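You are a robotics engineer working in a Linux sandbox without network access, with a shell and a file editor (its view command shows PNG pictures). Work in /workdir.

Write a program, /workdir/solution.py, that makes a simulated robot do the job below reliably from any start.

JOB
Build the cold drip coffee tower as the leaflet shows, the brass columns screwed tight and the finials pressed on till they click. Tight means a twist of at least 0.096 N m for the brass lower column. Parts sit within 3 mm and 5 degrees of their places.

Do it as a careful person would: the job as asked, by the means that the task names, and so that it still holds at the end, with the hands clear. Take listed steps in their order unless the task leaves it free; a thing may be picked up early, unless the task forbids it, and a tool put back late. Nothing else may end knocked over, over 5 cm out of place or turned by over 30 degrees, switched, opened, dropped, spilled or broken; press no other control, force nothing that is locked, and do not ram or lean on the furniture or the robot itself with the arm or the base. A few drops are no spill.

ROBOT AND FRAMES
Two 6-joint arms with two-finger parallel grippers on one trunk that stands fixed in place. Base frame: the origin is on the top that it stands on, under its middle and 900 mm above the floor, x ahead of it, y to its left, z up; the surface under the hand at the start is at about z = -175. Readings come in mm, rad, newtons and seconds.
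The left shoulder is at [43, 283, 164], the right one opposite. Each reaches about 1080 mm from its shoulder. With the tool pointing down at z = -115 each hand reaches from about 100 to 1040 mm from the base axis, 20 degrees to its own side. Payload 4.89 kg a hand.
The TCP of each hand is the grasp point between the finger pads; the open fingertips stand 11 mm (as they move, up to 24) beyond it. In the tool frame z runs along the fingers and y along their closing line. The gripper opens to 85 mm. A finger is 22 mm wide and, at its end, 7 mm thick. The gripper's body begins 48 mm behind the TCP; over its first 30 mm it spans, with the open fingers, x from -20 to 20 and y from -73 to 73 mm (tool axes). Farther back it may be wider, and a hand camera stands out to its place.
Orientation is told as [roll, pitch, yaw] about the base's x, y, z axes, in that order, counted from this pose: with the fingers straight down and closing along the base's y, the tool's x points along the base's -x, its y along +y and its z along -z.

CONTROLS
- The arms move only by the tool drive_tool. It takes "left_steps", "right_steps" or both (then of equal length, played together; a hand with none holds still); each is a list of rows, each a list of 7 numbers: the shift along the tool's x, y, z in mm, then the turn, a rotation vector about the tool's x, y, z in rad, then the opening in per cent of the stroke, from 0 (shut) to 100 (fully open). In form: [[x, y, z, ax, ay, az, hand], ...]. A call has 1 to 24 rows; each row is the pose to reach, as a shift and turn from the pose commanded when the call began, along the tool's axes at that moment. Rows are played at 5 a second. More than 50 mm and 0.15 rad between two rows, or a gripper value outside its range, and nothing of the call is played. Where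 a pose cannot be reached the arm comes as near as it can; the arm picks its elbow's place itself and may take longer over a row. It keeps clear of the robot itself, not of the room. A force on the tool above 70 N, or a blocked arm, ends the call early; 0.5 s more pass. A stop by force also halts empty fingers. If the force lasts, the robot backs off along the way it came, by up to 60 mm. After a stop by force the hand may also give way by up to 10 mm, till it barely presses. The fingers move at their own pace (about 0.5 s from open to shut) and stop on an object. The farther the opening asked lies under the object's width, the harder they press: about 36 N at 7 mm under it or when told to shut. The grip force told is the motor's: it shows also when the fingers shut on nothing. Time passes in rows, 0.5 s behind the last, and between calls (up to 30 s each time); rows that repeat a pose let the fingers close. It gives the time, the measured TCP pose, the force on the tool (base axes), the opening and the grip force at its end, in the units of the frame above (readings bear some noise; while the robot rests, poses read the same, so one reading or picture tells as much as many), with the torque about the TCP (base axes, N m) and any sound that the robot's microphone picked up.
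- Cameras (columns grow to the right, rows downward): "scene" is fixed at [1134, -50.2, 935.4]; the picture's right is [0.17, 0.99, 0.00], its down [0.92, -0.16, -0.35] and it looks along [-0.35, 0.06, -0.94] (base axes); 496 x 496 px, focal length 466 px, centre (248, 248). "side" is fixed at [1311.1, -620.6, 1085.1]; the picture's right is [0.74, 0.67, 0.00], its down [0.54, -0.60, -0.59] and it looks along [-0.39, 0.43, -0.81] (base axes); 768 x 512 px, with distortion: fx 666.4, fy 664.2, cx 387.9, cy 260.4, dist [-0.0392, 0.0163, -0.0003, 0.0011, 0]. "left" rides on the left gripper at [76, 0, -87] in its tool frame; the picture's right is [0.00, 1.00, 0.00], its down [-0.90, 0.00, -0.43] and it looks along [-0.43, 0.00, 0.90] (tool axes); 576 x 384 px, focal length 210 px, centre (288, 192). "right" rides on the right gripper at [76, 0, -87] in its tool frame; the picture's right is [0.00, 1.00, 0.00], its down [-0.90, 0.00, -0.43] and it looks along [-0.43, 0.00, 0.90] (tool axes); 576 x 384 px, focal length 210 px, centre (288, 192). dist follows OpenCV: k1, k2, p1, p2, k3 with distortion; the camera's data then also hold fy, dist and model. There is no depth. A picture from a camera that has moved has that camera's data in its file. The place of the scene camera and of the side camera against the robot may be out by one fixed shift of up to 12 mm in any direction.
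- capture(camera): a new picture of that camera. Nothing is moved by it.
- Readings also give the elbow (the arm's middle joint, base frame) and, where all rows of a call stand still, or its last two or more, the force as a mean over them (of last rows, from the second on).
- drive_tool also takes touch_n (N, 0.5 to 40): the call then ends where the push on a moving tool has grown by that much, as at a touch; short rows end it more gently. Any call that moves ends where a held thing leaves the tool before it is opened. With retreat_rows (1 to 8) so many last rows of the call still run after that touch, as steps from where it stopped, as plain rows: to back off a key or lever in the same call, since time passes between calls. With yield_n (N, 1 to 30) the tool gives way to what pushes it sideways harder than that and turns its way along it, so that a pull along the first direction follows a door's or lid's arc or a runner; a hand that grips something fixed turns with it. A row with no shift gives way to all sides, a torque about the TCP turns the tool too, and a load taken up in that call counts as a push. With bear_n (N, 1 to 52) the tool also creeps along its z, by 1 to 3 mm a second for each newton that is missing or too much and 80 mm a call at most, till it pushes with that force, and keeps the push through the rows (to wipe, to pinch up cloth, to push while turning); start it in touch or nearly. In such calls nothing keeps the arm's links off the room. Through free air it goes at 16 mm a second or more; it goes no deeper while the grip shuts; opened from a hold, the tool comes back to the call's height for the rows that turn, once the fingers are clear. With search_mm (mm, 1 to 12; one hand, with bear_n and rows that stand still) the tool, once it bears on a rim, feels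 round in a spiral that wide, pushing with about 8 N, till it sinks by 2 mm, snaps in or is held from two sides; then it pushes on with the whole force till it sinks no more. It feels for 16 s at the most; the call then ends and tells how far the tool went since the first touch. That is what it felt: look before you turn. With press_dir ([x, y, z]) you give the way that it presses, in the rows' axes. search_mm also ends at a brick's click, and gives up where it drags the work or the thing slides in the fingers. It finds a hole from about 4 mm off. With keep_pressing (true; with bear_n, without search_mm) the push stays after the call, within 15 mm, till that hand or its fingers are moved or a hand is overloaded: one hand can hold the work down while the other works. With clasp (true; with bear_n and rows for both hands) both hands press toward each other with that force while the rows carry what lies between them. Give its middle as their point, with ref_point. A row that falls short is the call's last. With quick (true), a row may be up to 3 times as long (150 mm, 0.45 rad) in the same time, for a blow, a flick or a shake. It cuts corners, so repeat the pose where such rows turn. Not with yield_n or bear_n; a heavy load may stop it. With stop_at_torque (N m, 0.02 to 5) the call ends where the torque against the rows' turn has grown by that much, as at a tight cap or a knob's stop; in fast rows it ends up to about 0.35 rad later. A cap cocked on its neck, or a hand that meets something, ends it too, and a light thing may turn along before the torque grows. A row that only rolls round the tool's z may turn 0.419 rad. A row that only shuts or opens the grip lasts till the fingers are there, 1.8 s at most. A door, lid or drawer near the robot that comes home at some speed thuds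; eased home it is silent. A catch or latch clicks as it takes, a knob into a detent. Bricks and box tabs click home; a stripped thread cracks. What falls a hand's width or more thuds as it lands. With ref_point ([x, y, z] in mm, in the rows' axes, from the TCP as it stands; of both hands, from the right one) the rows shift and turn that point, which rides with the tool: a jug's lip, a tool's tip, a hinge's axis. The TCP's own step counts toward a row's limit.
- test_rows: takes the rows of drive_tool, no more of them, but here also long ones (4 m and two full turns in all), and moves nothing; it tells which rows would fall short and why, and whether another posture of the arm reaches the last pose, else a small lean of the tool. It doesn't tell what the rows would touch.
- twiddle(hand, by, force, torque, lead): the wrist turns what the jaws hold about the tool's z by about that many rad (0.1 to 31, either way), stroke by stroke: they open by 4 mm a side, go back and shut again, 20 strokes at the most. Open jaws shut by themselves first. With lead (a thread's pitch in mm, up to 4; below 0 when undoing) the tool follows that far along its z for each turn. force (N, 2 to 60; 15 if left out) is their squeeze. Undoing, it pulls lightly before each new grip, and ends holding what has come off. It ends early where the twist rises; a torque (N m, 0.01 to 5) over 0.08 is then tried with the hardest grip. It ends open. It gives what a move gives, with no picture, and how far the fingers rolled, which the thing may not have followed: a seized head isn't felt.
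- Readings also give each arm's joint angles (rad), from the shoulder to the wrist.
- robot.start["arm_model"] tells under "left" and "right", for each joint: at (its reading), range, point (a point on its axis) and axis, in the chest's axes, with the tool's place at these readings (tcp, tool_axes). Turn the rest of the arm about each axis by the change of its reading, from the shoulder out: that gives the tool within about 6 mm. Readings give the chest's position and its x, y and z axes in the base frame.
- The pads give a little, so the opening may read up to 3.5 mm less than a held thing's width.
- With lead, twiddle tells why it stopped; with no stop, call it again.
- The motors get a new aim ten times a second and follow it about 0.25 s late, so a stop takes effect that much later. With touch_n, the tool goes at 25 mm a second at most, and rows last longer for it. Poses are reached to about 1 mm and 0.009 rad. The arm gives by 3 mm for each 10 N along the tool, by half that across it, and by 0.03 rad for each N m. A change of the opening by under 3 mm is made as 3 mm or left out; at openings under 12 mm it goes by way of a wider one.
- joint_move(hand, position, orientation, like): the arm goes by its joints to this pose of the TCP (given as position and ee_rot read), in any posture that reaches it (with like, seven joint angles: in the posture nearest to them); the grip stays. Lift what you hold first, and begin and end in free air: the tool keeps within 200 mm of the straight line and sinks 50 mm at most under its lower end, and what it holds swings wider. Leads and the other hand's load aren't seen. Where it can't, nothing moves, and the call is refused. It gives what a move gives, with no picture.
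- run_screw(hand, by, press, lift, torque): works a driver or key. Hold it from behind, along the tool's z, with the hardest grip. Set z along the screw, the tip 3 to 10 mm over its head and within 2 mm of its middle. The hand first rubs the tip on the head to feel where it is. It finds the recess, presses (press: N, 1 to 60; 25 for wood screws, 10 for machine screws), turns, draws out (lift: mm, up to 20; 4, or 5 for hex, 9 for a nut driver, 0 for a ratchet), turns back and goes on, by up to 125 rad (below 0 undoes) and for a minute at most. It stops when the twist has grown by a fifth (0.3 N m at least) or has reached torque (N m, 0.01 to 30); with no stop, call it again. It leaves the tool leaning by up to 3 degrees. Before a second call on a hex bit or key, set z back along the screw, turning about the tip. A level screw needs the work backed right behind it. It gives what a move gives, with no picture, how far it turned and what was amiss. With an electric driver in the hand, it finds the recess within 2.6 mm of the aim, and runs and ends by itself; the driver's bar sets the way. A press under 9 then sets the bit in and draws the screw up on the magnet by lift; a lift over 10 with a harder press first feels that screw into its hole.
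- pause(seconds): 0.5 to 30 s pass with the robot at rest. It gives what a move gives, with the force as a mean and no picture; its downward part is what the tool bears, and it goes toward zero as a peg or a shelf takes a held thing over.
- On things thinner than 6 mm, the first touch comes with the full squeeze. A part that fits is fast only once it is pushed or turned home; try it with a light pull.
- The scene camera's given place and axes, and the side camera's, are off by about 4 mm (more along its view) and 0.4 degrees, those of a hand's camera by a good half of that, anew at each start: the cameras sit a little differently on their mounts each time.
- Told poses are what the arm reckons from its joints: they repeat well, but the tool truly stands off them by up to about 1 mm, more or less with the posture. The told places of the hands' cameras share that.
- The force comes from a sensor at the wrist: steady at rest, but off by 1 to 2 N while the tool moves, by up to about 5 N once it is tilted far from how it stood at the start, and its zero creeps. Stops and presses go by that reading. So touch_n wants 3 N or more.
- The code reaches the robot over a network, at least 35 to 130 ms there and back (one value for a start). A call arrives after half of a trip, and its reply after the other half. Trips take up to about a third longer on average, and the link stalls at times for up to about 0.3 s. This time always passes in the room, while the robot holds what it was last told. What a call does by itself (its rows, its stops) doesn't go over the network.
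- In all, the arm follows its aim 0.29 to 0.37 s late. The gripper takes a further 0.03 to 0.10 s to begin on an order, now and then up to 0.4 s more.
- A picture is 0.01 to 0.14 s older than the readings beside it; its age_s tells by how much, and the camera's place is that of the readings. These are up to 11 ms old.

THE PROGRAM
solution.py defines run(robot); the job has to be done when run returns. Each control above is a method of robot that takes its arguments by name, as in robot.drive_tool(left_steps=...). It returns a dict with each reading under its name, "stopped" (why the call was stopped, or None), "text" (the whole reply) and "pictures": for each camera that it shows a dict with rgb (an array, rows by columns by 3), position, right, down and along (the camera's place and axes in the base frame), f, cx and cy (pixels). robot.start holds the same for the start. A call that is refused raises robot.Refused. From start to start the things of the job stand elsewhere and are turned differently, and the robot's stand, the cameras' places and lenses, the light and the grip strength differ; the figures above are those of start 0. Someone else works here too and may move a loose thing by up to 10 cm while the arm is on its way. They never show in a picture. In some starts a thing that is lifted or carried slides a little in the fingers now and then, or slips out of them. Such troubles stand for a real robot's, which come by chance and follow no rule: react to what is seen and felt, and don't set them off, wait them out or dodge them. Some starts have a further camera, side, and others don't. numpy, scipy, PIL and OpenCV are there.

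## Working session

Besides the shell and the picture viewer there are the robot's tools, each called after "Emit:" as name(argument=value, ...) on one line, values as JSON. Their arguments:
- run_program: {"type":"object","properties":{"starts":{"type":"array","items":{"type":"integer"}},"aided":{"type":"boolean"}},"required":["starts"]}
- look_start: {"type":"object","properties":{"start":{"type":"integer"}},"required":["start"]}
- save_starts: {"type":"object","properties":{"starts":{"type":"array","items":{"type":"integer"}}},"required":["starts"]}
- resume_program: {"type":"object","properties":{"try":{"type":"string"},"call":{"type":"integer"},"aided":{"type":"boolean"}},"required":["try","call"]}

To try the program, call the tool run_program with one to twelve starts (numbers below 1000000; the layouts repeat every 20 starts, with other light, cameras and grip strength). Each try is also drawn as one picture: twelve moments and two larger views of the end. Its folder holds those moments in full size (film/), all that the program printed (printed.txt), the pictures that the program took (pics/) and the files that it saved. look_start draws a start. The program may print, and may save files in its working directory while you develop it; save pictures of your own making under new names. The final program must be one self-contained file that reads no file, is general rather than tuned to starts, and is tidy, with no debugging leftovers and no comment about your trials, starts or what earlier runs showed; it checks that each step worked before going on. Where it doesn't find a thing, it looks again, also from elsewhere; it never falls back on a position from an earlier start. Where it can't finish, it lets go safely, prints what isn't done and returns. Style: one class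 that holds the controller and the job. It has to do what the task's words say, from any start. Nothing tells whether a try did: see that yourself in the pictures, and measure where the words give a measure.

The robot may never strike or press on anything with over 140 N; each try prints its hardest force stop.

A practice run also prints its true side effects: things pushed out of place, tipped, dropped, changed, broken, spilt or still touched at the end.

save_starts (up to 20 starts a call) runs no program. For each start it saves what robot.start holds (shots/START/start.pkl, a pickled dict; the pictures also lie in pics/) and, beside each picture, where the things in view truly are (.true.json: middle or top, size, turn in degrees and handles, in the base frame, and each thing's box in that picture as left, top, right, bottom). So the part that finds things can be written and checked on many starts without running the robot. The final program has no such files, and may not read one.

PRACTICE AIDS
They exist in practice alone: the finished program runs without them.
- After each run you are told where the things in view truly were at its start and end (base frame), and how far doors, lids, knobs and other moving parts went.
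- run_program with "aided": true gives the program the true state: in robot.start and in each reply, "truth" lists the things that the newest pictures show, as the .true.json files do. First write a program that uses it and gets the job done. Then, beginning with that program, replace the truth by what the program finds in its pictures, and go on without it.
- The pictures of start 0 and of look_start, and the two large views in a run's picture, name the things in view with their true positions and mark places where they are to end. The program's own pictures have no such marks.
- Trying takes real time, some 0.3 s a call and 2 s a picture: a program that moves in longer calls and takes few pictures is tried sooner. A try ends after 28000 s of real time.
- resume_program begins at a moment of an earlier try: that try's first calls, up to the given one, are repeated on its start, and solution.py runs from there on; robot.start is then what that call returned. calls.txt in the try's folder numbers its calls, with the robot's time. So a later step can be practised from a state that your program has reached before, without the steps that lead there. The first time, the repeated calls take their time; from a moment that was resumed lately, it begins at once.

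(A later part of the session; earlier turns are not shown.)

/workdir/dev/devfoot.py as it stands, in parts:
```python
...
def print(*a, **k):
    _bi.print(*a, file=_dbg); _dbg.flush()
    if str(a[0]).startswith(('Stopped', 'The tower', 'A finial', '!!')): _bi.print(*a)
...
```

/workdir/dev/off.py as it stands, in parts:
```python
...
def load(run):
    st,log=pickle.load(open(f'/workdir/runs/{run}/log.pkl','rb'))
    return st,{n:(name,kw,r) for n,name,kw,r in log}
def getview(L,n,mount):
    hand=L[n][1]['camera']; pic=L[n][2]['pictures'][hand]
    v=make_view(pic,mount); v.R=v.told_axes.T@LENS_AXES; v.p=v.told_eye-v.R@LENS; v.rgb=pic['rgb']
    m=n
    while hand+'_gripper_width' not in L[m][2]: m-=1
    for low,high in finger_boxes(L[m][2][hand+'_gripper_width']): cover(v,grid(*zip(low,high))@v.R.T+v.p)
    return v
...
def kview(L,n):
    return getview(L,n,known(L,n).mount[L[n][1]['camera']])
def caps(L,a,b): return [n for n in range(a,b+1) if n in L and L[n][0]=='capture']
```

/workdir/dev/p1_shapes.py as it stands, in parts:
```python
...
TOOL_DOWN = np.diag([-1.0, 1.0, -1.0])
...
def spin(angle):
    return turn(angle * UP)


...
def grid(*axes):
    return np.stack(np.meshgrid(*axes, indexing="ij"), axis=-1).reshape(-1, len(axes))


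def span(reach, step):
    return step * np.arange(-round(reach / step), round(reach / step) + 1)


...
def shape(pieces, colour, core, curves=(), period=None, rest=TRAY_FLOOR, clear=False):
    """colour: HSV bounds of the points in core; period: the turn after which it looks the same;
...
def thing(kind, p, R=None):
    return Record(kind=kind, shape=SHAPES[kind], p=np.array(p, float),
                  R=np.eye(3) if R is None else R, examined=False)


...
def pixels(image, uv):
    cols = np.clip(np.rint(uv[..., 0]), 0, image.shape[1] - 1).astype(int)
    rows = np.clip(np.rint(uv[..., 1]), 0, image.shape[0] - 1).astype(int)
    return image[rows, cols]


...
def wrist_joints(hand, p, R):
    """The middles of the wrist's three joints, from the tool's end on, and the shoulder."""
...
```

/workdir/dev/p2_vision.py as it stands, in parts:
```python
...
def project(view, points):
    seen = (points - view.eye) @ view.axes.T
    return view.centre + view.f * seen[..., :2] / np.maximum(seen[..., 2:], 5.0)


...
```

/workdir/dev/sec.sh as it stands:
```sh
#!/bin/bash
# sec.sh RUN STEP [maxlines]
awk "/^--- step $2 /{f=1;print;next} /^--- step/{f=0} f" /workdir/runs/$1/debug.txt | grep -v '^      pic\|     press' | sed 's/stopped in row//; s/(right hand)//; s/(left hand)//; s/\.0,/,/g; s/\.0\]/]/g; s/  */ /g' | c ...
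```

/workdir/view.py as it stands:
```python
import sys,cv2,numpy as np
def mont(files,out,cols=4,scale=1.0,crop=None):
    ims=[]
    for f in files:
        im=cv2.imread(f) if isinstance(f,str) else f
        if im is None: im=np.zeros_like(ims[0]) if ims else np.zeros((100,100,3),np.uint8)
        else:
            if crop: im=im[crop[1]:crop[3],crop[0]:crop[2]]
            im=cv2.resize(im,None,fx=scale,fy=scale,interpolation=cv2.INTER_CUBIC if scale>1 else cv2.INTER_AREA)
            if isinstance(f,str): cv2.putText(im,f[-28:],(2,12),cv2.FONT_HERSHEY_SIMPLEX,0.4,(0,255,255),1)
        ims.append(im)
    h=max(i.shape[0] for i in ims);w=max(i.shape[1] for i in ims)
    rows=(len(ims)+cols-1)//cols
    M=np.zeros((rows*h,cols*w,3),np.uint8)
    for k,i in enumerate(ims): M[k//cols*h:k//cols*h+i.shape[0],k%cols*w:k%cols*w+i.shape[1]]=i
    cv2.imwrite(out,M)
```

View /workdir/runs/013_start137/film.png

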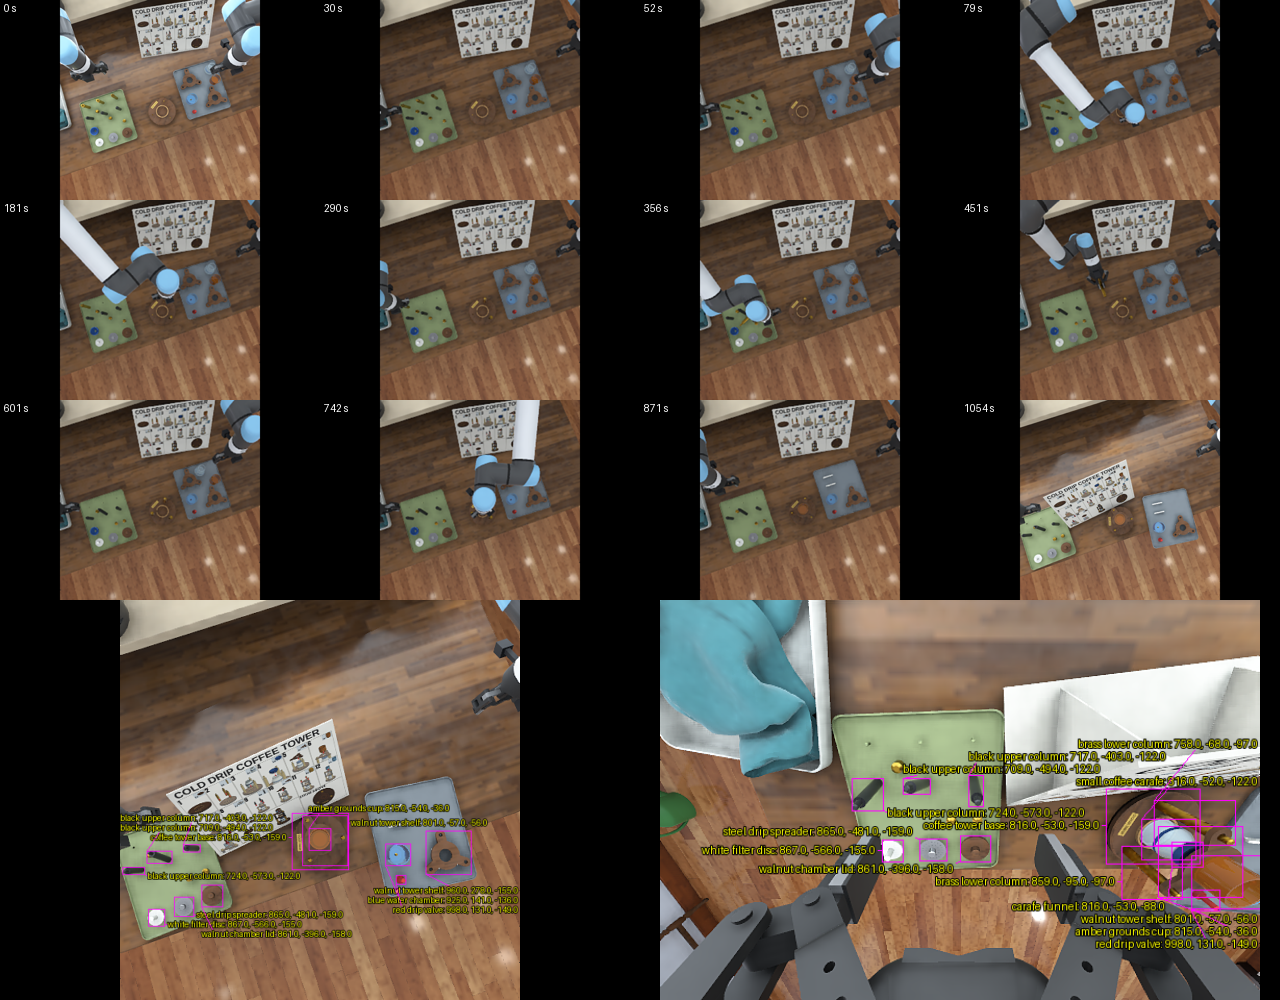

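```bash
cd /workdir && dev/sec.sh 013_start137 8 60; cat > /tmp/f.py <<'E'
import pickle,sys,numpy as np
st,log=pickle.load(open(f'/workdir/runs/{sys.argv[1]}/log.pkl','rb'))
for n,name,kw,r in log:
    if int(sys.argv[2])<=n<=int(sys.argv[3]) and name!='capture':
        h='left' if 'left_steps' in kw or kw.get('hand')=='left' else 'right'
        print(n,name[:5],h[0],len(kw.get(h+'_steps',[])),np.round(r[h+'_position']),np.round(r[h+'_ee_rot'],2),np.round(r[h+'_wrist_force']),round(r[h+'_gripper_width'],1),str(r['stopped'] or '')[:70],r.get('heard') or '')
E
python3 /tmp/f.py 013_start137 288 340
```

```text
--- step 8 filter call 288 t 840.4 real 1398 cpu 172
 -- attempt 1 call 288
 hunches [([816, -428, -158], 123, 0.35, 25)]
 examined filter [ 819.7 -426. -179.8] tilt 180.0 az -113 bottom -195.8 trust 0.0 5 views
 stock black column [ 653.7 -347.6 -170.9] 0.62
 hunches []
 gone black column [ 653.7 -347.6 -170.9]
 hunches []
 hunches []
 hunches []
 hunches []
 hunches [([674, -697, -158], 123, 0.58, 9), ([673, -748, -158], 123, 0.58, 7)]
 examined filter [ 669.2 -698.5 -159.2] tilt 102.9 az -179 bottom -179.2 trust 0.41 5 views
 examined filter [ 669. -726.5 -158.9] tilt 101.9 az -178 bottom -179.1 trust 0.37 5 views
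 hunches []
 hunches [([661, 184, -158], 123, 0.49, 5), ([608, 194, -158], 123, 0.44, 4)]
 examined filter [ 692.5 191.5 -163.8] tilt 59.5 az -2 bottom -190.9 trust 0.37 5 views
 examined filter [ 608.3 186. -174. ] tilt 102.8 az 178 bottom -193.9 trust 0.13 5 views
 hunches []
 hunches [([661, 200, -158], 123, 0.57, 7), ([398, 392, -158], 123, 0.55, 7), ([427, 120, -158], 123, 0.39, 6), ([449, 248, -158], 123, 0.41, 4), ([400, 230, -158], 123, 
 examined filter [ 670.8 201.3 -175.5] tilt 123.0 az 177 bottom -188.7 trust 0.17 5 views
 #379 drive_tool ["left hand out of reach, approached as far as the arm can: row 6 (row 6: the arm would meet the robot's body; short by 5.0 mm and 0"]
 examined filter [ 399.8 385. -125.6] tilt 84.8 az -98 bottom -149.8 trust 0.28 5 views
 #392 drive_tool ['stops so far: 1, the hardest at 81 N', ' 8 : the force on the tool passed its limit at 81 N (the readings are from after the stop); the commande']
 #394 drive_tool ['stops so far: 2, the hardest at 81 N', ' 5 : the force on the tool passed its limit at 72 N (the readings are from after the stop); the commande']
 examined filter [ 410. 120.4 -140.1] tilt 143.2 az -75 bottom -155.9 trust 0.0 5 views
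 #396 drive_tool ['stops so far: 2, the hardest at 81 N']
 #397 drive_tool ['stops so far: 2, the hardest at 81 N']
 hunches []
 #399 drive_tool ['stops so far: 2, the hardest at 81 N']
 hunches []
Stopped: the filter is not to be found. Not fitted: filter, spreader, black column, black column, black column, shelf, finial, finial, finial, chamber, valve, lid
 #401 drive_tool ['stops so far: 2, the hardest at 81 N']
!! end call 401 sim 1054 real 1711 cpu 222
289 drive l 12 [658. 430. 120.] [0. 0. 0.] [ 0. -1. -0.] 85.1  
290 drive r 6 [ 734. -310.   77.] [ 0.   -0.01  0.  ] [-1. -1. -1.] 85.1  
292 drive r 9 [ 892. -429.  -63.] [-0.  0.  0.] [-1.  0. -0.] 85.1  
294 drive r 10 [ 859. -314.  -82.] [-0.  0.  0.] [-1.  0.  0.] 85.1  
296 drive r 11 [ 773. -428.  -64.] [ 0. -0.  0.] [-1.  0. -0.] 85.1  
298 drive r 10 [ 844. -598.   -4.] [ 0. -0.  0.] [-1. -1. -0.] 85.1  
300 drive r 10 [ 875. -422. -105.] [0.  0.4 0. ] [-1. -0.  0.] 85.1  
302 drive r 9 [ 803. -331.   77.] [ 0. -0.  0.] [-1. -0. -0.] 85.1  
304 drive r 8 [ 565. -330.   78.] [ 0.  0. -0.] [-1.  0. -1.] 85.1  
306 drive r 10 [ 803. -108.   77.] [ 0. -0.  0.] [-1. -0. -1.] 85.1  
308 drive r 12 [ 805. -550.   78.] [ 0. -0.  0.] [-1.  0. -0.] 85.1  
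310 drive r 14 [ 566. -109.   79.] [ 0.  0. -0.] [-1. -1. -1.] 85.1  
312 drive r 12 [ 565. -550.   78.] [0.   0.01 0.  ] [-1.  0. -1.] 85.1  
314 drive r 8 [ 749. -697.   -3.] [-0.  0. -0.] [-1. -1. -0.] 85.1  
316 drive r 7 [ 699. -527.   -3.] [ 0. -0.  0.] [-1. -0. -0.] 85.1  
318 drive r 8 [ 591. -698.   -3.] [-0. -0. -0.] [-1. -0. -0.] 85.1  
320 drive r 9 [ 713. -823.  -64.] [0. 0. 0.] [-1. -0. -0.] 85.1  
322 drive r 10 [ 814. -698.   -6.] [-0.    0.4  -0.01] [-1.  0.  0.] 85.1  
324 drive r 7 [ 748. -748.   -3.] [0. 0. 0.] [-1. -0. -0.] 85.1  
326 drive r 7 [ 699. -579.   -4.] [ 0. -0.  0.] [-1. -0. -0.] 85.1  
328 drive r 8 [ 591. -748.   -3.] [ 0. -0.  0.] [-1. -0. -0.] 85.1  
330 drive r 9 [ 715. -861.  -84.] [ 0. -0.  0.] [-1. -0. -0.] 85.1  
332 drive r 10 [ 812. -746.   -6.] [-0.   0.4 -0. ] [-1. -1.  0.] 85.1  
334 drive r 12 [ 660. -430.  120.] [-0.  0. -0.] [-1. -1. -1.] 85.1  
335 drive l 10 [804. 110.  78.] [0. 0. 0.] [ 0. -1. -0.] 85.1  
337 drive l 9 [658. 430. 121.] [ 0. -0.  0.] [ 1. -1. -0.] 85.1  
338 drive r 15 [566. 110.  78.] [ 0.  0. -0.] [-1. -0. -0.] 85.1  
340 drive r 9 [738. 183. -62.] [ 0. -0. -0.] [-1. -0. -0.] 85.1  
```

```bash
cd /workdir && sed -n 1,40p runs/013_start137/debug.txt | grep -v "pic #" | cut -c1-150; cat > /tmp/g.py <<'E'
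exec(open('/workdir/dev/off.py').read())
import glob,os
ims=[]
for d in sorted(glob.glob('/workdir/runs/01[123]_start*')):
    run=os.path.basename(d)
    try: st,L=load(run)
    except: continue
    ns=[n for n in caps(L,1,20) if L[n][1]['camera']=='right']
    if len(ns)<6: continue
    v=kview(L,ns[5])
    tr=[t for t in st['truth'] if 'filter' in t['name']]
    if not tr: continue
    it=thing('filter',[*tr[0]['centre'][:2],-171])
    uv=project(v,it.shape.core+it.p); h=pixels(v.hsv,uv)
    print(run,np.median(h,axis=0).round(2),np.percentile(h[:,1],80).round(2), 'p99',np.percentile(v.hsv[...,2],99).round(2))
    if run.endswith(('137','138')): ims.append(v.rgb[...,::-1])
cv2.imwrite('/workdir/v/a.png',np.hstack(ims))
E
python3 /tmp/g.py
```

```text
!! layout 17 {3: 0.6, 8: 0.6, 12: 0.9, 16: 0.95}
right calibrated [-5.604e-01  1.650e-02  8.438e-01 -5.000e-04 -5.100e-03 -3.000e-03] [ 770.9  -24.3 -174.9] 0.9
tray right (array([ 713. , -342.2, -174.9]), np.float64(-0.008))
  stock black column [ 674.8 -255.4 -170.9] 0.9
  stock brass column [ 604.9 -255.  -170.9] 0.86
  stock brass column [ 604.1 -424.8 -170.9] 0.85
  stock funnel [ 748.8 -430.7 -170.9] 0.94
  stock black column [ 673.9 -425.3 -170.9] 0.85
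  stock spreader [ 819.7 -341.1 -170.9] 0.88
  stock brass column [ 604.4 -340.  -170.9] 0.78
  stock finial [ 750.  -250.7 -170.9] 0.83
  stock black column [ 674.4 -340.4 -170.9] 0.76
  stock finial [ 644.2 -384.1 -170.9] 0.81
  stock lid [ 819.6 -256.  -170.9] 0.78
  stock finial [ 707.4 -323.3 -170.9] 0.69
tray right (array([ 713. , -342.2, -174.9]), np.float64(-0.008))
tray right (array([ 713. , -342.2, -174.9]), np.float64(-0.008))
left calibrated [-6.4230e-01 -8.0570e-01  2.0038e+00 -6.0000e-04 -0.0000e+00  2.0000e-04] [ 771.1  -22.8 -174.8] 0.89
tray left (array([ 718.6,  244.4, -174.9]), np.float64(-0.036))
  stock shelf [ 648.3  193.9 -158.9] 0.95
  stock shelf [ 797.2  298.2 -158.9] 0.94
  stock carafe [ 623.6  334.6 -170.9] 0.84
  stock valve [ 834.4  157.1 -170.9] 0.89
  stock cup [ 698.3  331.8 -170.9] 0.84
  stock chamber [ 762.   159.3 -170.9] 0.82
--- step 1 brass column call 30 t 52.5 real 91 cpu 13
011_start104 [1.7434e+02 4.0000e-02 9.2000e-01] 0.04 p99 0.77
011_start113 [60.12  0.    1.  ] 0.0 p99 0.98
011_start115 [1.0047e+02 2.0000e-02 9.2000e-01] 0.02 p99 0.87
011_start116 [1.8087e+02 5.0000e-02 8.5000e-01] 0.05 p99 0.72
012_start120 [172.33   0.     1.  ] 0.01 p99 0.97
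012_start121 [159.28   0.     1.  ] 0.0 p99 0.99
012_start122 [148.49   0.     1.  ] 0.0 p99 1.0
012_start123 [88.74  0.    1.  ] 0.0 p99 0.92
012_start124 [5.146e+01 2.000e-02 1.000e+00] 0.02 p99 0.89
012_start125 [32.28  0.    0.94] 0.01 p99 0.85
012_start126 [1.8429e+02 6.0000e-02 1.0000e+00] 0.06 p99 0.87
012_start127 [74.76  0.    1.  ] 0.0 p99 1.0
012_start128 [1.1036e+02 2.0000e-02 9.3000e-01] 0.02 p99 0.81
012_start129 [1.9564e+02 3.0000e-02 1.0000e+00] 0.03 p99 0.96
012_start130 [5.289e+01 1.000e-02 9.900e-01] 0.01 p99 0.82
012_start131 [1.1641e+02 1.0000e-02 9.2000e-01] 0.02 p99 0.77
013_start132 [103.15   0.     1.  ] 0.0 p99 1.0
013_start133 [1.8174e+02 1.0000e-02 9.1000e-01] 0.01 p99 0.76
013_start134 [143.52   0.     1.  ] 0.0 p99 0.91
013_start135 [85.94  0.    1.  ] 0.0 p99 0.95
013_start136 [107.41   0.     1.  ] 0.01 p99 0.96
013_start137 [25.18  0.14  0.86] 0.14 p99 0.72
013_start138 [5.526e+01 2.000e-02 9.600e-01] 0.02 p99 0.87
013_start139 [66.2  0.   1. ] 0.0 p99 0.97
013_start140 [117.79   0.     1.  ] 0.0 p99 0.94
013_start141 [75.63  0.    1.  ] 0.0 p99 0.99
013_start142 [5.178e+01 1.000e-02 1.000e+00] 0.01 p99 0.96
013_start143 [1.456e+02 2.000e-02 9.700e-01] 0.03 p99 0.85
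```

View /workdir/v/a.png

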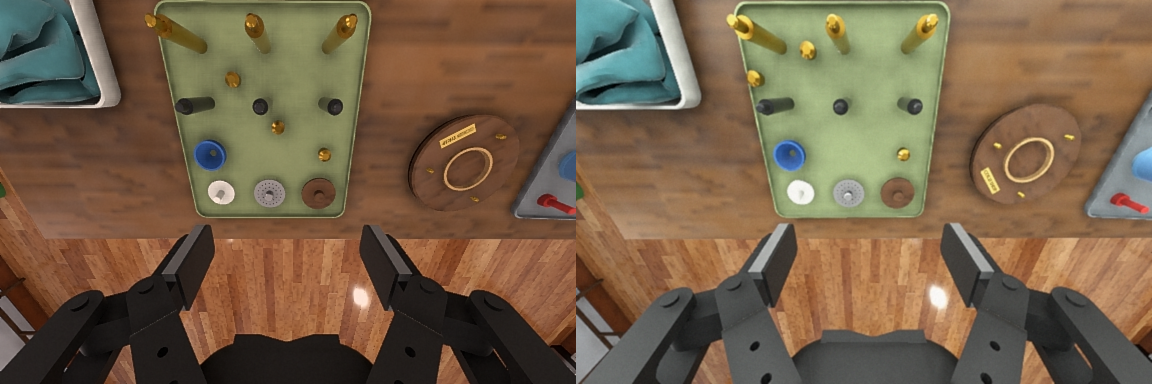

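```bash
cd /workdir && cat > /tmp/g.py <<'E'
exec(open('/workdir/dev/off.py').read())
import glob,os
pts=grid(np.arange(250,880,15),span(600,15),[-175.])
D={}
for d in sorted(glob.glob('/workdir/runs/01[123]_start*')):
    run=os.path.basename(d)
    try: st,L=load(run)
    except: continue
    out={'left':[],'right':[]}
    for n in caps(L,1,400):
        hand=L[n][1]['camera']; pic=L[n][2]['pictures'][hand]
        v=Record(eye=np.array(pic['position']),axes=np.array([pic[k] for k in('right','down','along')]),f=pic['f'],centre=np.array([pic['cx'],pic['cy']]))
        uv=project(v,pts); ok=(uv[:,0]>0)&(uv[:,0]<576)&(uv[:,1]>0)&(uv[:,1]<230)&((pts-v.eye)@v.axes[2]>50)
        c=pixels(pic['rgb'],uv[ok]).astype(np.float32)/255
        h=cv2.cvtColor(c[None],cv2.COLOR_RGB2HSV)[0]; w=(h[:,0]>5)&(h[:,0]<45)&(h[:,1]>0.15)
        out[hand].append([*np.median(c[w],axis=0),w.sum()])
    s=run
    for h in ('right','left'):
        a=np.array(out[h])
        if len(a): s+=' | %s R %.2f±%.2f g/r %.2f±%.2f b/r %.2f±%.2f'%(h[0],a[:,0].mean(),a[:,0].std(),(a[:,1]/a[:,0]).mean(),(a[:,1]/a[:,0]).std(),(a[:,2]/a[:,0]).mean(),(a[:,2]/a[:,0]).std())
    fl=sorted(glob.glob(d+'/film/*'))
    print(s,[int(np.median(cv2.imread(f))) for f in fl[:12:2]])
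E
python3 /tmp/g.py
```

```text
011_start104 | r R 0.40±0.03 g/r 0.78±0.01 b/r 0.60±0.02 | l R 0.42±0.02 g/r 0.79±0.01 b/r 0.64±0.02 [68, 53, 53, 53, 52, 55]
011_start113 | r R 0.58±0.04 g/r 0.75±0.01 b/r 0.57±0.02 | l R 0.48±0.03 g/r 0.75±0.01 b/r 0.56±0.01 [73, 74, 74, 75, 76, 77]
011_start115 | r R 0.48±0.02 g/r 0.77±0.01 b/r 0.56±0.01 | l R 0.46±0.02 g/r 0.77±0.00 b/r 0.57±0.01 [73, 72, 72, 74, 74, 74]
011_start116 | r R 0.37±0.05 g/r 0.79±0.01 b/r 0.59±0.02 | l R 0.41±0.04 g/r 0.78±0.01 b/r 0.59±0.01 [65, 65, 65, 67, 67, 67]
012_start120 | r R 0.54±0.04 g/r 0.79±0.01 b/r 0.62±0.02 | l R 0.50±0.04 g/r 0.78±0.01 b/r 0.61±0.01 [83, 84, 86, 85, 84, 85]
012_start121 | r R 0.51±0.07 g/r 0.78±0.01 b/r 0.60±0.02 | l R 0.53±0.04 g/r 0.82±0.01 b/r 0.64±0.01 [86, 86, 89, 87, 85, 69]
012_start122 | r R 0.58±0.03 g/r 0.77±0.01 b/r 0.58±0.01 | l R 0.59±0.05 g/r 0.74±0.02 b/r 0.54±0.03 [82, 82, 83, 82, 82, 82]
012_start123 | r R 0.56±0.04 g/r 0.78±0.02 b/r 0.57±0.02 | l R 0.51±0.03 g/r 0.78±0.01 b/r 0.59±0.01 [78, 78, 78, 78, 78, 80]
012_start124 | r R 0.49±0.03 g/r 0.75±0.01 b/r 0.55±0.02 | l R 0.45±0.03 g/r 0.81±0.01 b/r 0.64±0.01 [83, 85, 85, 84, 84, 86]
012_start125 | r R 0.49±0.05 g/r 0.76±0.01 b/r 0.59±0.02 | l R 0.46±0.03 g/r 0.75±0.01 b/r 0.57±0.01 [79, 79, 79, 79, 78, 79]
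012_start126 | r R 0.49±0.05 g/r 0.81±0.02 b/r 0.61±0.02 | l R 0.54±0.05 g/r 0.75±0.01 b/r 0.55±0.01 [77, 75, 76, 77, 76, 76]
012_start127 | r R 0.60±0.05 g/r 0.77±0.01 b/r 0.59±0.02 | l R 0.58±0.04 g/r 0.75±0.01 b/r 0.57±0.02 [85, 85, 86, 84, 84, 85]
012_start128 | r R 0.42±0.03 g/r 0.76±0.01 b/r 0.55±0.01 | l R 0.43±0.03 g/r 0.77±0.01 b/r 0.57±0.01 [80, 62, 65, 65, 63, 65]
012_start129 | r R 0.58±0.06 g/r 0.78±0.01 b/r 0.58±0.02 | l R 0.50±0.04 g/r 0.81±0.01 b/r 0.62±0.01 [83, 83, 86, 85, 85, 83]
012_start130 | r R 0.44±0.03 g/r 0.76±0.02 b/r 0.59±0.03 | l R 0.40±0.04 g/r 0.79±0.01 b/r 0.62±0.02 [69, 69, 70, 68, 69, 70]
012_start131 | r R 0.46±0.03 g/r 0.76±0.01 b/r 0.58±0.01 | l R 0.52±0.03 g/r 0.76±0.00 b/r 0.58±0.02 [72, 72, 74, 74, 76, 76]
013_start132 | r R 0.56±0.08 g/r 0.77±0.02 b/r 0.58±0.03 | l R 0.51±0.06 g/r 0.77±0.01 b/r 0.59±0.01 [75, 76, 75, 77, 74, 74]
013_start133 | r R 0.49±0.04 g/r 0.78±0.01 b/r 0.60±0.02 | l R 0.55±0.04 g/r 0.79±0.01 b/r 0.62±0.02 [71, 72, 71, 72, 71, 73]
013_start134 | r R 0.52±0.03 g/r 0.76±0.02 b/r 0.58±0.03 | l R 0.54±0.08 g/r 0.75±0.01 b/r 0.56±0.02 [76, 76, 78, 78, 77, 77]
013_start135 | r R 0.51±0.05 g/r 0.76±0.02 b/r 0.56±0.03 | l R 0.66±0.06 g/r 0.66±0.05 b/r 0.47±0.08 [78, 77, 79, 80, 76, 81]
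013_start136 | r R 0.55±0.04 g/r 0.73±0.01 b/r 0.53±0.02 | l R 0.55±0.03 g/r 0.75±0.02 b/r 0.57±0.02 [73, 74, 75, 75, 74, 72]
013_start137 | r R 0.45±0.05 g/r 0.68±0.02 b/r 0.47±0.03 | l R 0.39±0.03 g/r 0.73±0.01 b/r 0.55±0.02 [75, 57, 59, 56, 57, 56]
013_start138 | r R 0.47±0.06 g/r 0.76±0.01 b/r 0.55±0.02 | l R 0.54±0.04 g/r 0.76±0.01 b/r 0.57±0.02 [75, 76, 77, 77, 75, 77]
013_start139 | r R 0.60±0.04 g/r 0.73±0.02 b/r 0.53±0.02 | l R 0.46±0.03 g/r 0.80±0.01 b/r 0.61±0.02 [73, 73, 74, 75, 75, 74]
013_start140 | r R 0.53±0.04 g/r 0.78±0.01 b/r 0.58±0.02 | l R 0.49±0.05 g/r 0.75±0.01 b/r 0.57±0.01 [78, 76, 77, 77, 78, 76]
013_start141 | r R 0.53±0.08 g/r 0.80±0.01 b/r 0.61±0.02 | l R 0.43±0.05 g/r 0.83±0.01 b/r 0.65±0.01 [71, 68, 69, 71, 67, 69]
013_start142 | r R 0.57±0.07 g/r 0.78±0.02 b/r 0.58±0.03 | l R 0.46±0.05 g/r 0.79±0.01 b/r 0.60±0.02 [79, 80, 80, 79, 78, 79]
013_start143 | r R 0.45±0.04 g/r 0.76±0.01 b/r 0.56±0.01 | l R 0.52±0.06 g/r 0.72±0.01 b/r 0.51±0.01 [72, 53, 55, 55, 55, 72]
```

```bash
cd /workdir && dev/sec.sh 013_start135 14 30; echo; dev/sec.sh 013_start143 18 30;echo; dev/sec.sh 013_start138 8 22
```

```text
--- step 14 finial call 433 t 1069.8 real 1730 cpu 210
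 -- attempt 1 call 433
take finial [ 749.5 -299.5 -169.8] 0.89 yaw 0.0 lean 0 room 10.0 cost 0.0 None
 width 18.7 None
 held [-0.4 -0. 29.7] was [-0.4 0. 29.7] tilt [-0. -0. 0.] 0.91 
carry finial yaw 0.0 room 12.0
 #442 drive_tool ['heard: thud']
!! dropped at [643.2, -93.1, 116.4] call 443
 -- attempt 2 call 445
 examined finial [643.6 -93. 31.6] tilt 19.3 az -38 bottom 19.0 trust 0.0 5 views
 hunches [([564, -219, -160], 90, 0.52, 8), ([567, -215, -159], 134, 0.52, 7), ([567, -214, -160], 180, 0.51, 5), ([566, -217, -160], 0, 0.46, 4)]
 examined finial [ 565.8 -219.8 -164.6] tilt 90.0 az -43 bottom -173.9 trust 0.66 5 views
take finial [ 558.3 -212.5 -164.6] 0.75 yaw -0.75 lean 52 room 6.9 cost 11.1 None
 width 18.5 None
 held [-0.7 -0. 25.8] was [-0.7 -0. 25.8] tilt [0. 0. 0.] 0.8 
aside [ 499.7 -167. -146.2] yaw -0.9 lean 38 part tilt 0.2 room 6.0 cost 8.8
 #477 drive_tool ['the right forearm leant on something, up to 68 N', 'hardest press of base, trunk or arm so far: 67 N', 'stops so far: 1', ' 3 : the arm was blocked (fo
Stopped: the finial cannot be put down. Not fitted: finial, finial, finial, chamber, valve, lid
 #478 drive_tool ['hardest press of base, trunk or arm so far: 67 N', 'stops so far: 1']
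aside [ 499.7 -167. -146.2] yaw -0.9 lean 38 part tilt 0.2 room 6.0 cost 8.8
 #479 drive_tool ['the right forearm leant on something, up to 30 N', 'hardest press of base, trunk or arm so far: 67 N', 'stops so far: 2', ' 13 : the arm was blocked (f
 #480 drive_tool ['the right forearm leant on something, up to 40 N', 'hardest press of base, trunk or arm so far: 67 N', 'stops so far: 2']
 #481 drive_tool ['hardest press of base, trunk or arm so far: 67 N', 'stops so far: 2']
 #482 drive_tool ['hardest press of base, trunk or arm so far: 67 N', 'stops so far: 2']
!! end call 482 sim 1160 real 1847 cpu 228

--- step 18 valve call 475 t 1057.0 real 1860 cpu 168
 -- attempt 1 call 475
take valve [ 853.2 155.8 -170.9] 0.82 yaw 0.0 lean 0 room 10.0 cost 0.0 None
 width 12.1 None
 held [ 0.3 0. 53.4] was [-0.1 0. 53.4] tilt [-0. 0.2 -0. ] 0.53 
carry valve yaw 0.0 room 12.0
 #483 drive_tool ['heard: thud']
!! dropped at [660.9, -76.4, 187.5] call 484
 -- attempt 2 call 486
 examined valve [669. -73.7 40. ] tilt 10.2 az -43 bottom 16.9 trust 0.0 5 views
 hunches []
 hunches []
 hunches []
 hunches [([880, 203, -149], 180, 0.46, 5), ([904, 207, -162], 99, 0.46, 5), ([901, 225, -162], 99, 0.42, 2), ([897, 214, -149], 0, 0.36, 0)]
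 examined valve [ 903.4 204.8 -159.1] tilt 114.2 az -19 bottom -172.7 trust 0.68 5 views
take valve [ 884.6 211.2 -150.4] 0.67 yaw -0.33 lean 9 room 10.0 cost 34.1 None
 missed [-0.2 1.2 6.9] 11 : the force on the tool changed by as much as was asked; the commanded pose now lies on the row's line, as far along as the tool got
 -- attempt 3 call 521
 hunches [([887, 209, -149], 180, 0.75, 11), ([904, 205, -162], 99, 0.58, 7), ([891, 209, -149], 0, 0.45, 5), ([907, 187, -162], 99, 0.36, 3), ([901, 219, -162], 99, 0.39
 examined valve [ 903.5 205. -159.3] tilt 114.4 az -19 bottom -173.0 trust 0.66 5 views
take valve [ 884.8 211.4 -150.4] 0.65 yaw -0.33 lean 0 room 10.0 cost 45.6 None
 width 23.1 None
 held [ 0.2 0.1 20.3] was [-0.3 -0. 20.3] tilt [ 0. -0. 0.] 0.61 
aside [ 573.6 179.8 -142.8] yaw 0.0 lean 15 part tilt 99.0 room 10.0 cost 67.3
 #544 drive_tool ['the left forearm leant on something, up to 14 N']
 down [-0.4 0.3 11.8] 22.8
 -- attempt 4 call 547
 hunches [([604, 179, -162], 99, 0.63, 11), ([584, 179, -149], 180, 0.66, 10), ([590, 179, -149], 0, 0.43, 7), ([610, 180, -149], 0, 0.35, -1)]
 examined valve [ 602.6 178.9 -157.9] tilt 108.3 az 4 bottom -169.8 trust 0.71 5 views
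take valve [ 582. 177.7 -151.2] 0.72 yaw 0.06 lean 52 room 10.0 cost 10.1 None

--- step 8 filter call 165 t 517.2 real 729 cpu 19
 -- attempt 1 call 165
take filter [ 820. -424.5 -170. ] 0.75 yaw 0.0 lean 0 room 10.0 cost 0.0 None
 width 12.0 None
 held [ 0.2 -0.1 43.9] was [ 0.3 -0. 43.9] tilt [-0. -0. -0.] 0.74 
carry filter yaw 0.0 room 12.0
 held [ 0.5 -0.1 43.5] was [ 0.2 -0.1 43.9] tilt [ 0. 0.2 -0. ] 0.71 
 tower [-1. -0.5 0. ] -0.004 0.7
 part cup [756.9 -53.5 -64.5] [0.4 0.1] -0.004 0.83
 touch 16 : the forc [ 1.1 -1.1 -0.1] [1, 0.1, 0.4]
 tower [-0.1 0.1 0. ] -0.001 0.73
 part filter [756.1 -53. -47. ] [-0.2 0.8] -0.001 0.97
 -- attempt 2 call 183
 examined filter [755.9 -53.3 -30.8] tilt 0.0 az 171 bottom -46.8 trust 0.39 5 views
 hunches []
 hunches []
 hunches []
 hunches [([517, 90, -157], 123, 0.37, 4), ([487, 95, -157], 123, 0.38, 1)]
 examined filter [ 508.3 118.7 -149.9] tilt 100.7 az 175 bottom -170.4 trust 0.33 5 views
 examined filter [ 497.9 126.3 -150.8] tilt 132.0 az -178 bottom -165.3 trust 0.23 5 views
 hunches [([392, 49, -157], 123, 0.44, 7), ([607, 189, -157], 123, 0.41, 6), ([661, 183, -157], 123, 0.43, 3), ([496, 250, -154], 180, 0.38, 3), ([399, 179, -157], 123, 0
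 examined filter [ 398.7 45.9 -161.1] tilt 123.0 az -84 bottom -174.4 trust 0.0 5 views
```

```bash
cd /workdir && python3 /tmp/f.py 013_start135 474 482; python3 /tmp/f.py 013_start143 542 546;  python3 /tmp/f.py 013_start143 565 574; dev/sec.sh 013_start143 18 60 | tail -12; cat > /tmp/h.py <<'E'
exec(open('/workdir/dev/off.py').read())
for run,n,h in (('013_start135',477,'right'),('013_start135',479,'right'),('013_start143',544,'left')):
    st,L=load(run); r=L[n][2]
    R=Rotation.from_euler('xyz',r[h+'_ee_rot']).as_matrix()@TOOL_DOWN; p=np.array(r[h+'_position'])
    print(run,n,[x.round() for x in wrist_joints(h,p,R)],'elbow',r[h+'_elbow'],r[h+'_joint angles'])
    print([l for l in r['text'].split('\n') if 'leant' in l or 'blocked' in l])
print(st['arm_model']['left'])
E
python3 /tmp/h.py; grep "^tray" runs/013_start135/debug.txt runs/013_start143/debug.txt
```

```text
474 drive r 2 [ 573. -226. -129.] [-0.    0.9  -0.77] [-1.  2.  1.] 18.5  
475 drive r 1 [ 573. -226. -129.] [-0.    0.9  -0.77] [-1.  2.  1.] 18.5  
476 drive r 24 [ 499. -168.  -19.] [ 0.   -0.66 -0.9 ] [ 1. -1.  0.] 18.5  
477 drive r 3 [ 504. -172.  -48.] [ 0.02 -0.66 -0.91] [ 0. -2. -2.] 18.5 stopped in row 3 (right hand): the arm was blocked (forearm on somethi 
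478 drive r 1 [ 505. -172.  -48.] [ 0.02 -0.66 -0.91] [ 0. -1. -2.] 18.5  
479 drive r 13 [ 503. -172.  -51.] [ 0.01 -0.66 -0.91] [-0. -2. -2.] 18.5 stopped in row 13 (right hand): the arm was blocked (forearm on someth 
480 drive r 24 [ 503. -172.  -78.] [ 0.   -0.66 -0.91] [-0. -1. -2.] 18.5 stopped in row 8 (right hand): the force on the tool changed by as muc 
481 drive r 1 [ 503. -172.  -78.] [ 0.01 -0.66 -0.91] [-0. -1. -1.] 30.4  
482 drive r 13 [ 660. -430.  120.] [ 0. -0. -0.] [-1. -0. -0.] 30.4  
542 drive l 24 [573. 179.  41.] [ 0.01 -0.27 -0.  ] [-0.  0.  1.] 23.1  
543 drive l 5 [573. 180. -74.] [ 0.01 -0.27 -0.  ] [-0.  0.  1.] 23.1  
544 drive l 12 [ 573.  180. -131.] [ 0.01 -0.27 -0.  ] [-0.  0.  2.] 22.8 stopped in row 12 (left hand): the force on the tool changed by as muc 
545 drive l 2 [ 573.  180. -131.] [ 0.01 -0.27 -0.  ] [0. 0. 2.] 22.8  
546 drive l 1 [ 573.  180. -131.] [ 0.01 -0.27 -0.  ] [0. 0. 2.] 34.9  
566 drive l 2 [ 605.  179. -126.] [-0.01  0.9   0.05] [1. 1. 1.] 22.4  
567 drive l 1 [ 605.  179. -126.] [-0.01  0.9   0.05] [1. 2. 1.] 22.4  
568 drive l 24 [587. 180.  60.] [ 0.  -0.7  0. ] [-0.  0.  2.] 22.4  
569 drive l 6 [589. 180.  25.] [ 0.  -0.7  0. ] [-0. -0.  2.] 22.4 stopped in row 4 (left hand): the arm was blocked (forearm on somethin 
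570 drive l 1 [589. 180.  25.] [ 0.  -0.7  0. ] [-0.  0.  2.] 22.4  
571 drive l 14 [596. 181.  36.] [-0.01 -0.7   0.  ] [-0.  0.  1.] 22.4 stopped in row 11 (left hand): the arm was blocked (forearm on somethi 
572 drive l 24 [604. 182.  32.] [-0.01 -0.71  0.01] [-0. -0.  2.] 22.4 stopped in row 6 (left hand): the arm was blocked (forearm on somethin 
573 drive l 1 [604. 182.  32.] [-0.01 -0.71  0.01] [-0. -0.  2.] 34.3  thud
574 drive l 10 [660. 430. 120.] [ 0.  0. -0.] [0. 1. 1.] 34.3  
 width 22.4 None
 held [ 9.3 0.4 21.8] was [ 9.9 0. 21.8] tilt [-0. -0. -0.] 0.7 
aside [ 586.9 179.6 -147.7] yaw 0.0 lean 40 part tilt 16.8 room 6.0 cost 15.4
 #569 drive_tool ['the left forearm leant on something, up to 128 N', 'hardest press of base, trunk or arm so far: 104 N', 'stops so far: 1', ' 4 : the arm was blocked (f
Stopped: the valve cannot be put down. Not fitted: valve, lid
 #570 drive_tool ['hardest press of base, trunk or arm so far: 104 N', 'stops so far: 1']
aside [ 586.9 179.6 -147.7] yaw 0.0 lean 40 part tilt 16.8 room 6.0 cost 15.4
 #571 drive_tool ['the left forearm leant on something, up to 62 N', 'hardest press of base, trunk or arm so far: 104 N', 'stops so far: 2', ' 11 : the arm was blocked (f
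 #572 drive_tool ['the left forearm leant on something, up to 64 N', 'hardest press of base, trunk or arm so far: 104 N', 'stops so far: 3', ' 6 : the arm was blocked (fo
 #573 drive_tool ['heard: thud', 'hardest press of base, trunk or arm so far: 104 N', 'stops so far: 3']
 #574 drive_tool ['hardest press of base, trunk or arm so far: 104 N', 'stops so far: 3']
!! end call 574 sim 1268 real 2135 cpu 212
013_start135 477 [array([410., -56., 142.]), array([ 325., -106.,  131.]), array([ 390., -216.,  131.]), array([  -9., -305.,  164.])] elbow [279.0, -282.0, 501.0] [0.536, 0.656, 0.0, 2.15, 2.92, 2.227, 1.405]
['the right forearm leant on something, up to 68 N', 'stopped in row 3 (right hand): the arm was blocked (forearm on something outside); the commanded pose is now the measured one']
013_start135 479 [array([411., -56., 140.]), array([ 325., -107.,  130.]), array([ 390., -216.,  130.]), array([  -8., -305.,  164.])] elbow [280.0, -282.0, 500.9] [0.536, 0.658, 0.0, 2.15, 2.909, 2.22, 1.41]
['the right forearm leant on something, up to 30 N', 'stopped in row 13 (right hand): the arm was blocked (forearm on something outside); the commanded pose is now the measured one']
013_start143 544 [array([508., 178., 102.]), array([414., 200.,  76.]), array([443., 324.,  76.]), array([ 30., 289., 164.])] elbow [357.0, 344.1, 458.1] [0.229, 0.806, 0.0, 2.108, 3.176, 1.639, 0.218]
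['the left forearm leant on something, up to 14 N']
{'at': [0.14608, 0.56269, 0.0, 1.43082, 1.99474, 1.57097, 0.14608], 'range': [[-2.96706, 2.96706], [-1.65806, 1.95477], [0.0, 0.0], [0.03491, 2.86234], [-1.15192, 4.76475], [-2.96706, 2.96706], [-3.05433, 3.05433]], 'point': [[60.0, 420.0, 0.0], [39.9, 283.5, 0.0], [39.9, 283.5, 0.0], [283.3, 380.1, 359.5], [637.0, 328.1, 198.7], [618.5, 202.4, 198.7], [717.6, 187.9, 98.8]], 'axis': [[0.0, 0.0, -1.0], [0.1455, 0.9894, 0.0], [0.0, 0.0, 0.0], [0.1455, 0.9894, 0.0], [-0.1455, -0.9894, 0.0], [0.9894, -0.1455, 0.0013], [-0.0013, 0.0, 1.0]], 'slides': [False, False, False, False, False, False, False], 'tcp': [717.8, 187.9, -43.2], 'tool_axes': [[-1.0, 0.0, -0.0013], [0.0, 1.0, 0.0], [0.0013, 0.0, -1.0]]}
runs/013_start135/debug.txt:tray right (array([ 717.2, -386.2, -173.8]), np.float64(-0.004))
runs/013_start135/debug.txt:tray left None
runs/013_start135/debug.txt:tray left None
runs/013_start135/debug.txt:tray left None
runs/013_start143/debug.txt:tray right (array([ 709.6, -342.8, -174.9]), np.float64(0.0))
runs/013_start143/debug.txt:tray left None
runs/013_start143/debug.txt:tray left None
runs/013_start143/debug.txt:tray left None
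```

```bash
cd /workdir && cat > /tmp/e.py <<'E'
import pickle,numpy as np,cv2
ims=[]
for k in (3,6,15,7,13,12):
    st=pickle.load(open(f'/workdir/shots/{k}/start.pkl','rb')); print(k,list(st['pictures']))
for k in (15,):
    st=pickle.load(open(f'/workdir/shots/{k}/start.pkl','rb'))
    ims.append(cv2.resize(st['pictures']['scene']['rgb'][:256,200:496,::-1],None,fx=3,fy=3,interpolation=cv2.INTER_CUBIC))
st=pickle.load(open(f'/workdir/shots/0/start.pkl','rb'))
ims.append(cv2.resize(st['pictures']['side']['rgb'][:256,240:470,::-1],None,fx=3,fy=3,interpolation=cv2.INTER_CUBIC))
cv2.imwrite('/workdir/v/a.png',np.hstack(ims))
E
python3 /tmp/e.py
```

```text
3 ['scene', 'right', 'left', 'side']
6 ['scene', 'right', 'left', 'side']
15 ['scene', 'right', 'left', 'side']
7 ['scene', 'right', 'left', 'side']
13 ['scene', 'right', 'left', 'side']
12 ['scene', 'right', 'left', 'side']
```

View /workdir/v/a.png

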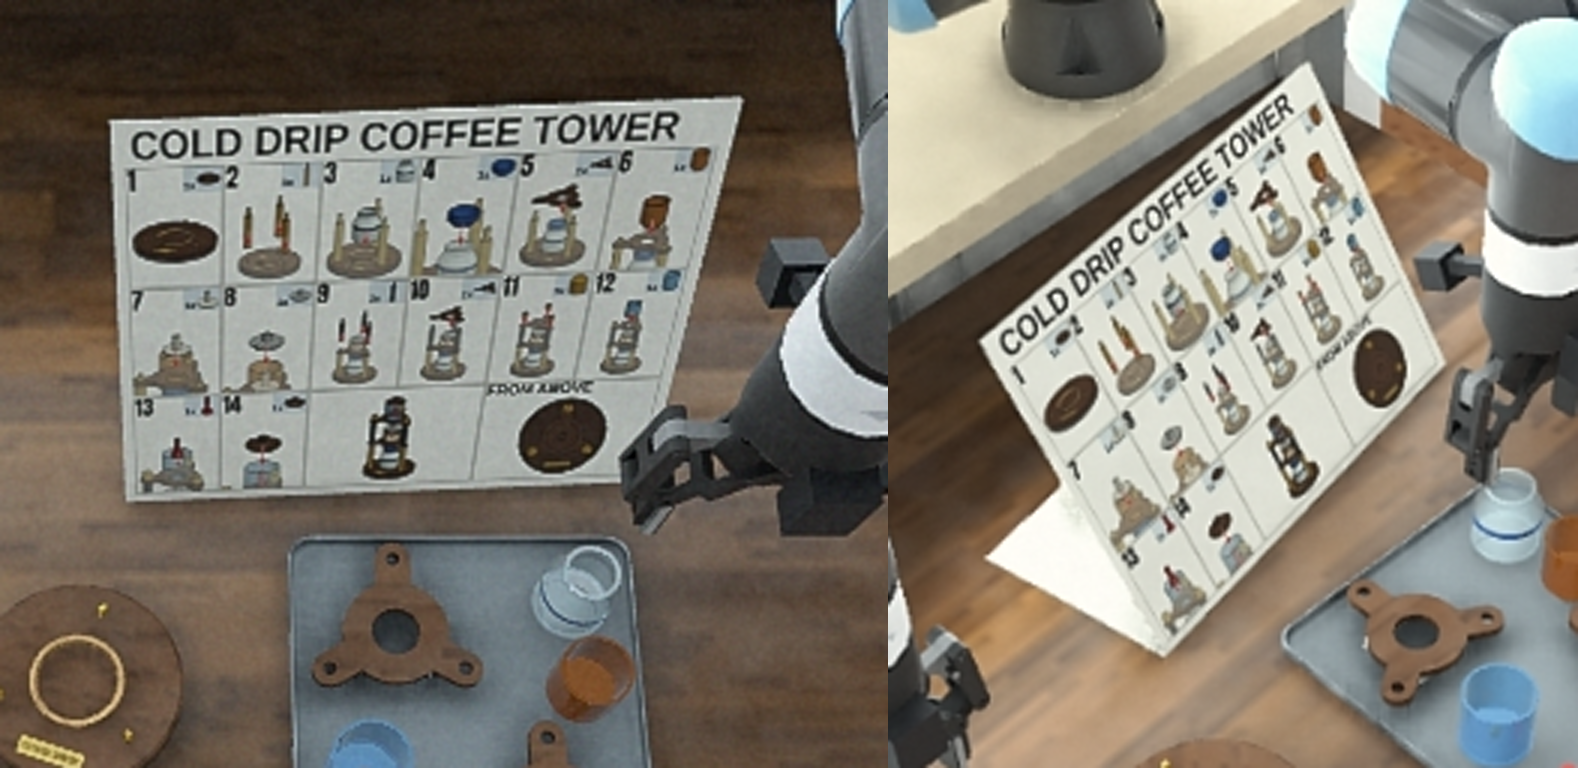

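```bash
cd /workdir && cat > /tmp/e.py <<'E'
exec(open('/workdir/dev/off.py').read())
S={k:pickle.load(open(f'/workdir/shots/{k}/start.pkl','rb')) for k in range(20)}
def pr(p,P):
    d=(P-np.array(p['position']))@np.array([p['right'],p['down'],p['along']]).T
    K=np.array([[p['f'],0,p['cx']],[0,p.get('fy',p['f']),p['cy']],[0,0,1]])
    return cv2.projectPoints(d,np.zeros(3),np.zeros(3),K,np.array(p.get('dist',[0,0,0,0,0]),float))[0][:,0]
def corners(x,y,a,w,run,h): return np.array([[-run,-w/2,h],[-run,w/2,h],[0,-w/2,0],[0,w/2,0]])@spin(a).T+[x,y,-175]
def res(z):
    return np.r_[(pr(S[15]['pictures']['scene'],corners(*z[:3],*z[6:]))[:3]-[(236.7,40.3),(447.3,32.3),(242.3,167.3)]).ravel(),
      (pr(S[0]['pictures']['side'],corners(*z[3:6],*z[6:]))-[(270.3,114.3),(381,20.7),(332.3,219.3),(426,122)]).ravel(),
      (pr(S[0]['pictures']['scene'],corners(*z[3:6],*z[6:]))[0]-(224,57))]
r=least_squares(res,[500,200,0,500,250,0,400,130,290]); print(r.x.round(2),r.fun.round(1))
for k in range(20): p=S[k]['pictures']['scene']; print(k,p['rgb'].shape,round(p['f']),p.get('dist'),np.round(p['position']), 'side' in S[k]['pictures'])
E
python3 /tmp/e.py
```

```text
[5.2403e+02 1.3719e+02 5.0000e-02 4.8644e+02 2.6434e+02 1.2000e-01
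 4.2433e+02 1.5183e+02 2.6523e+02] [ 0.1 -0.1  0.4 -0.3 -0.6  0.4 -1.7 -0.9 -0.8 -0.6 -1.2  0.8 -0.   0.8
  2.9  2.5]
0 (496, 496, 3) 466 None [1134.  -50.  935.] True
1 (496, 496, 3) 636 None [1112. -216. 1257.] True
2 (496, 496, 3) 618 None [ 948. -516. 1215.] True
3 (496, 496, 3) 447 None [1054.  -45.  958.] True
4 (496, 496, 3) 464 None [924.  39. 937.] True
5 (496, 496, 3) 493 None [997.   0. 963.] True
6 (496, 496, 3) 474 None [1080.  -62.  948.] True
7 (496, 496, 3) 490 None [1117.   39.  940.] True
8 (496, 496, 3) 466 None [1032. -215.  934.] True
9 (496, 496, 3) 606 None [1184.  126. 1298.] True
10 (496, 496, 3) 454 None [979.  16. 958.] True
11 (496, 496, 3) 424 None [1100.  100.  901.] True
12 (496, 496, 3) 640 None [1190. -100. 1272.] True
13 (496, 496, 3) 648 None [1124.  -56. 1202.] True
14 (496, 496, 3) 477 None [ 964. -222.  873.] True
15 (496, 496, 3) 487 None [1053.  -58.  908.] True
16 (496, 496, 3) 470 None [1017. -144.  908.] True
17 (496, 496, 3) 462 None [1024.  197.  855.] True
18 (496, 496, 3) 483 None [1046.  -85.  973.] True
19 (496, 496, 3) 642 None [1167. -235. 1188.] True
```

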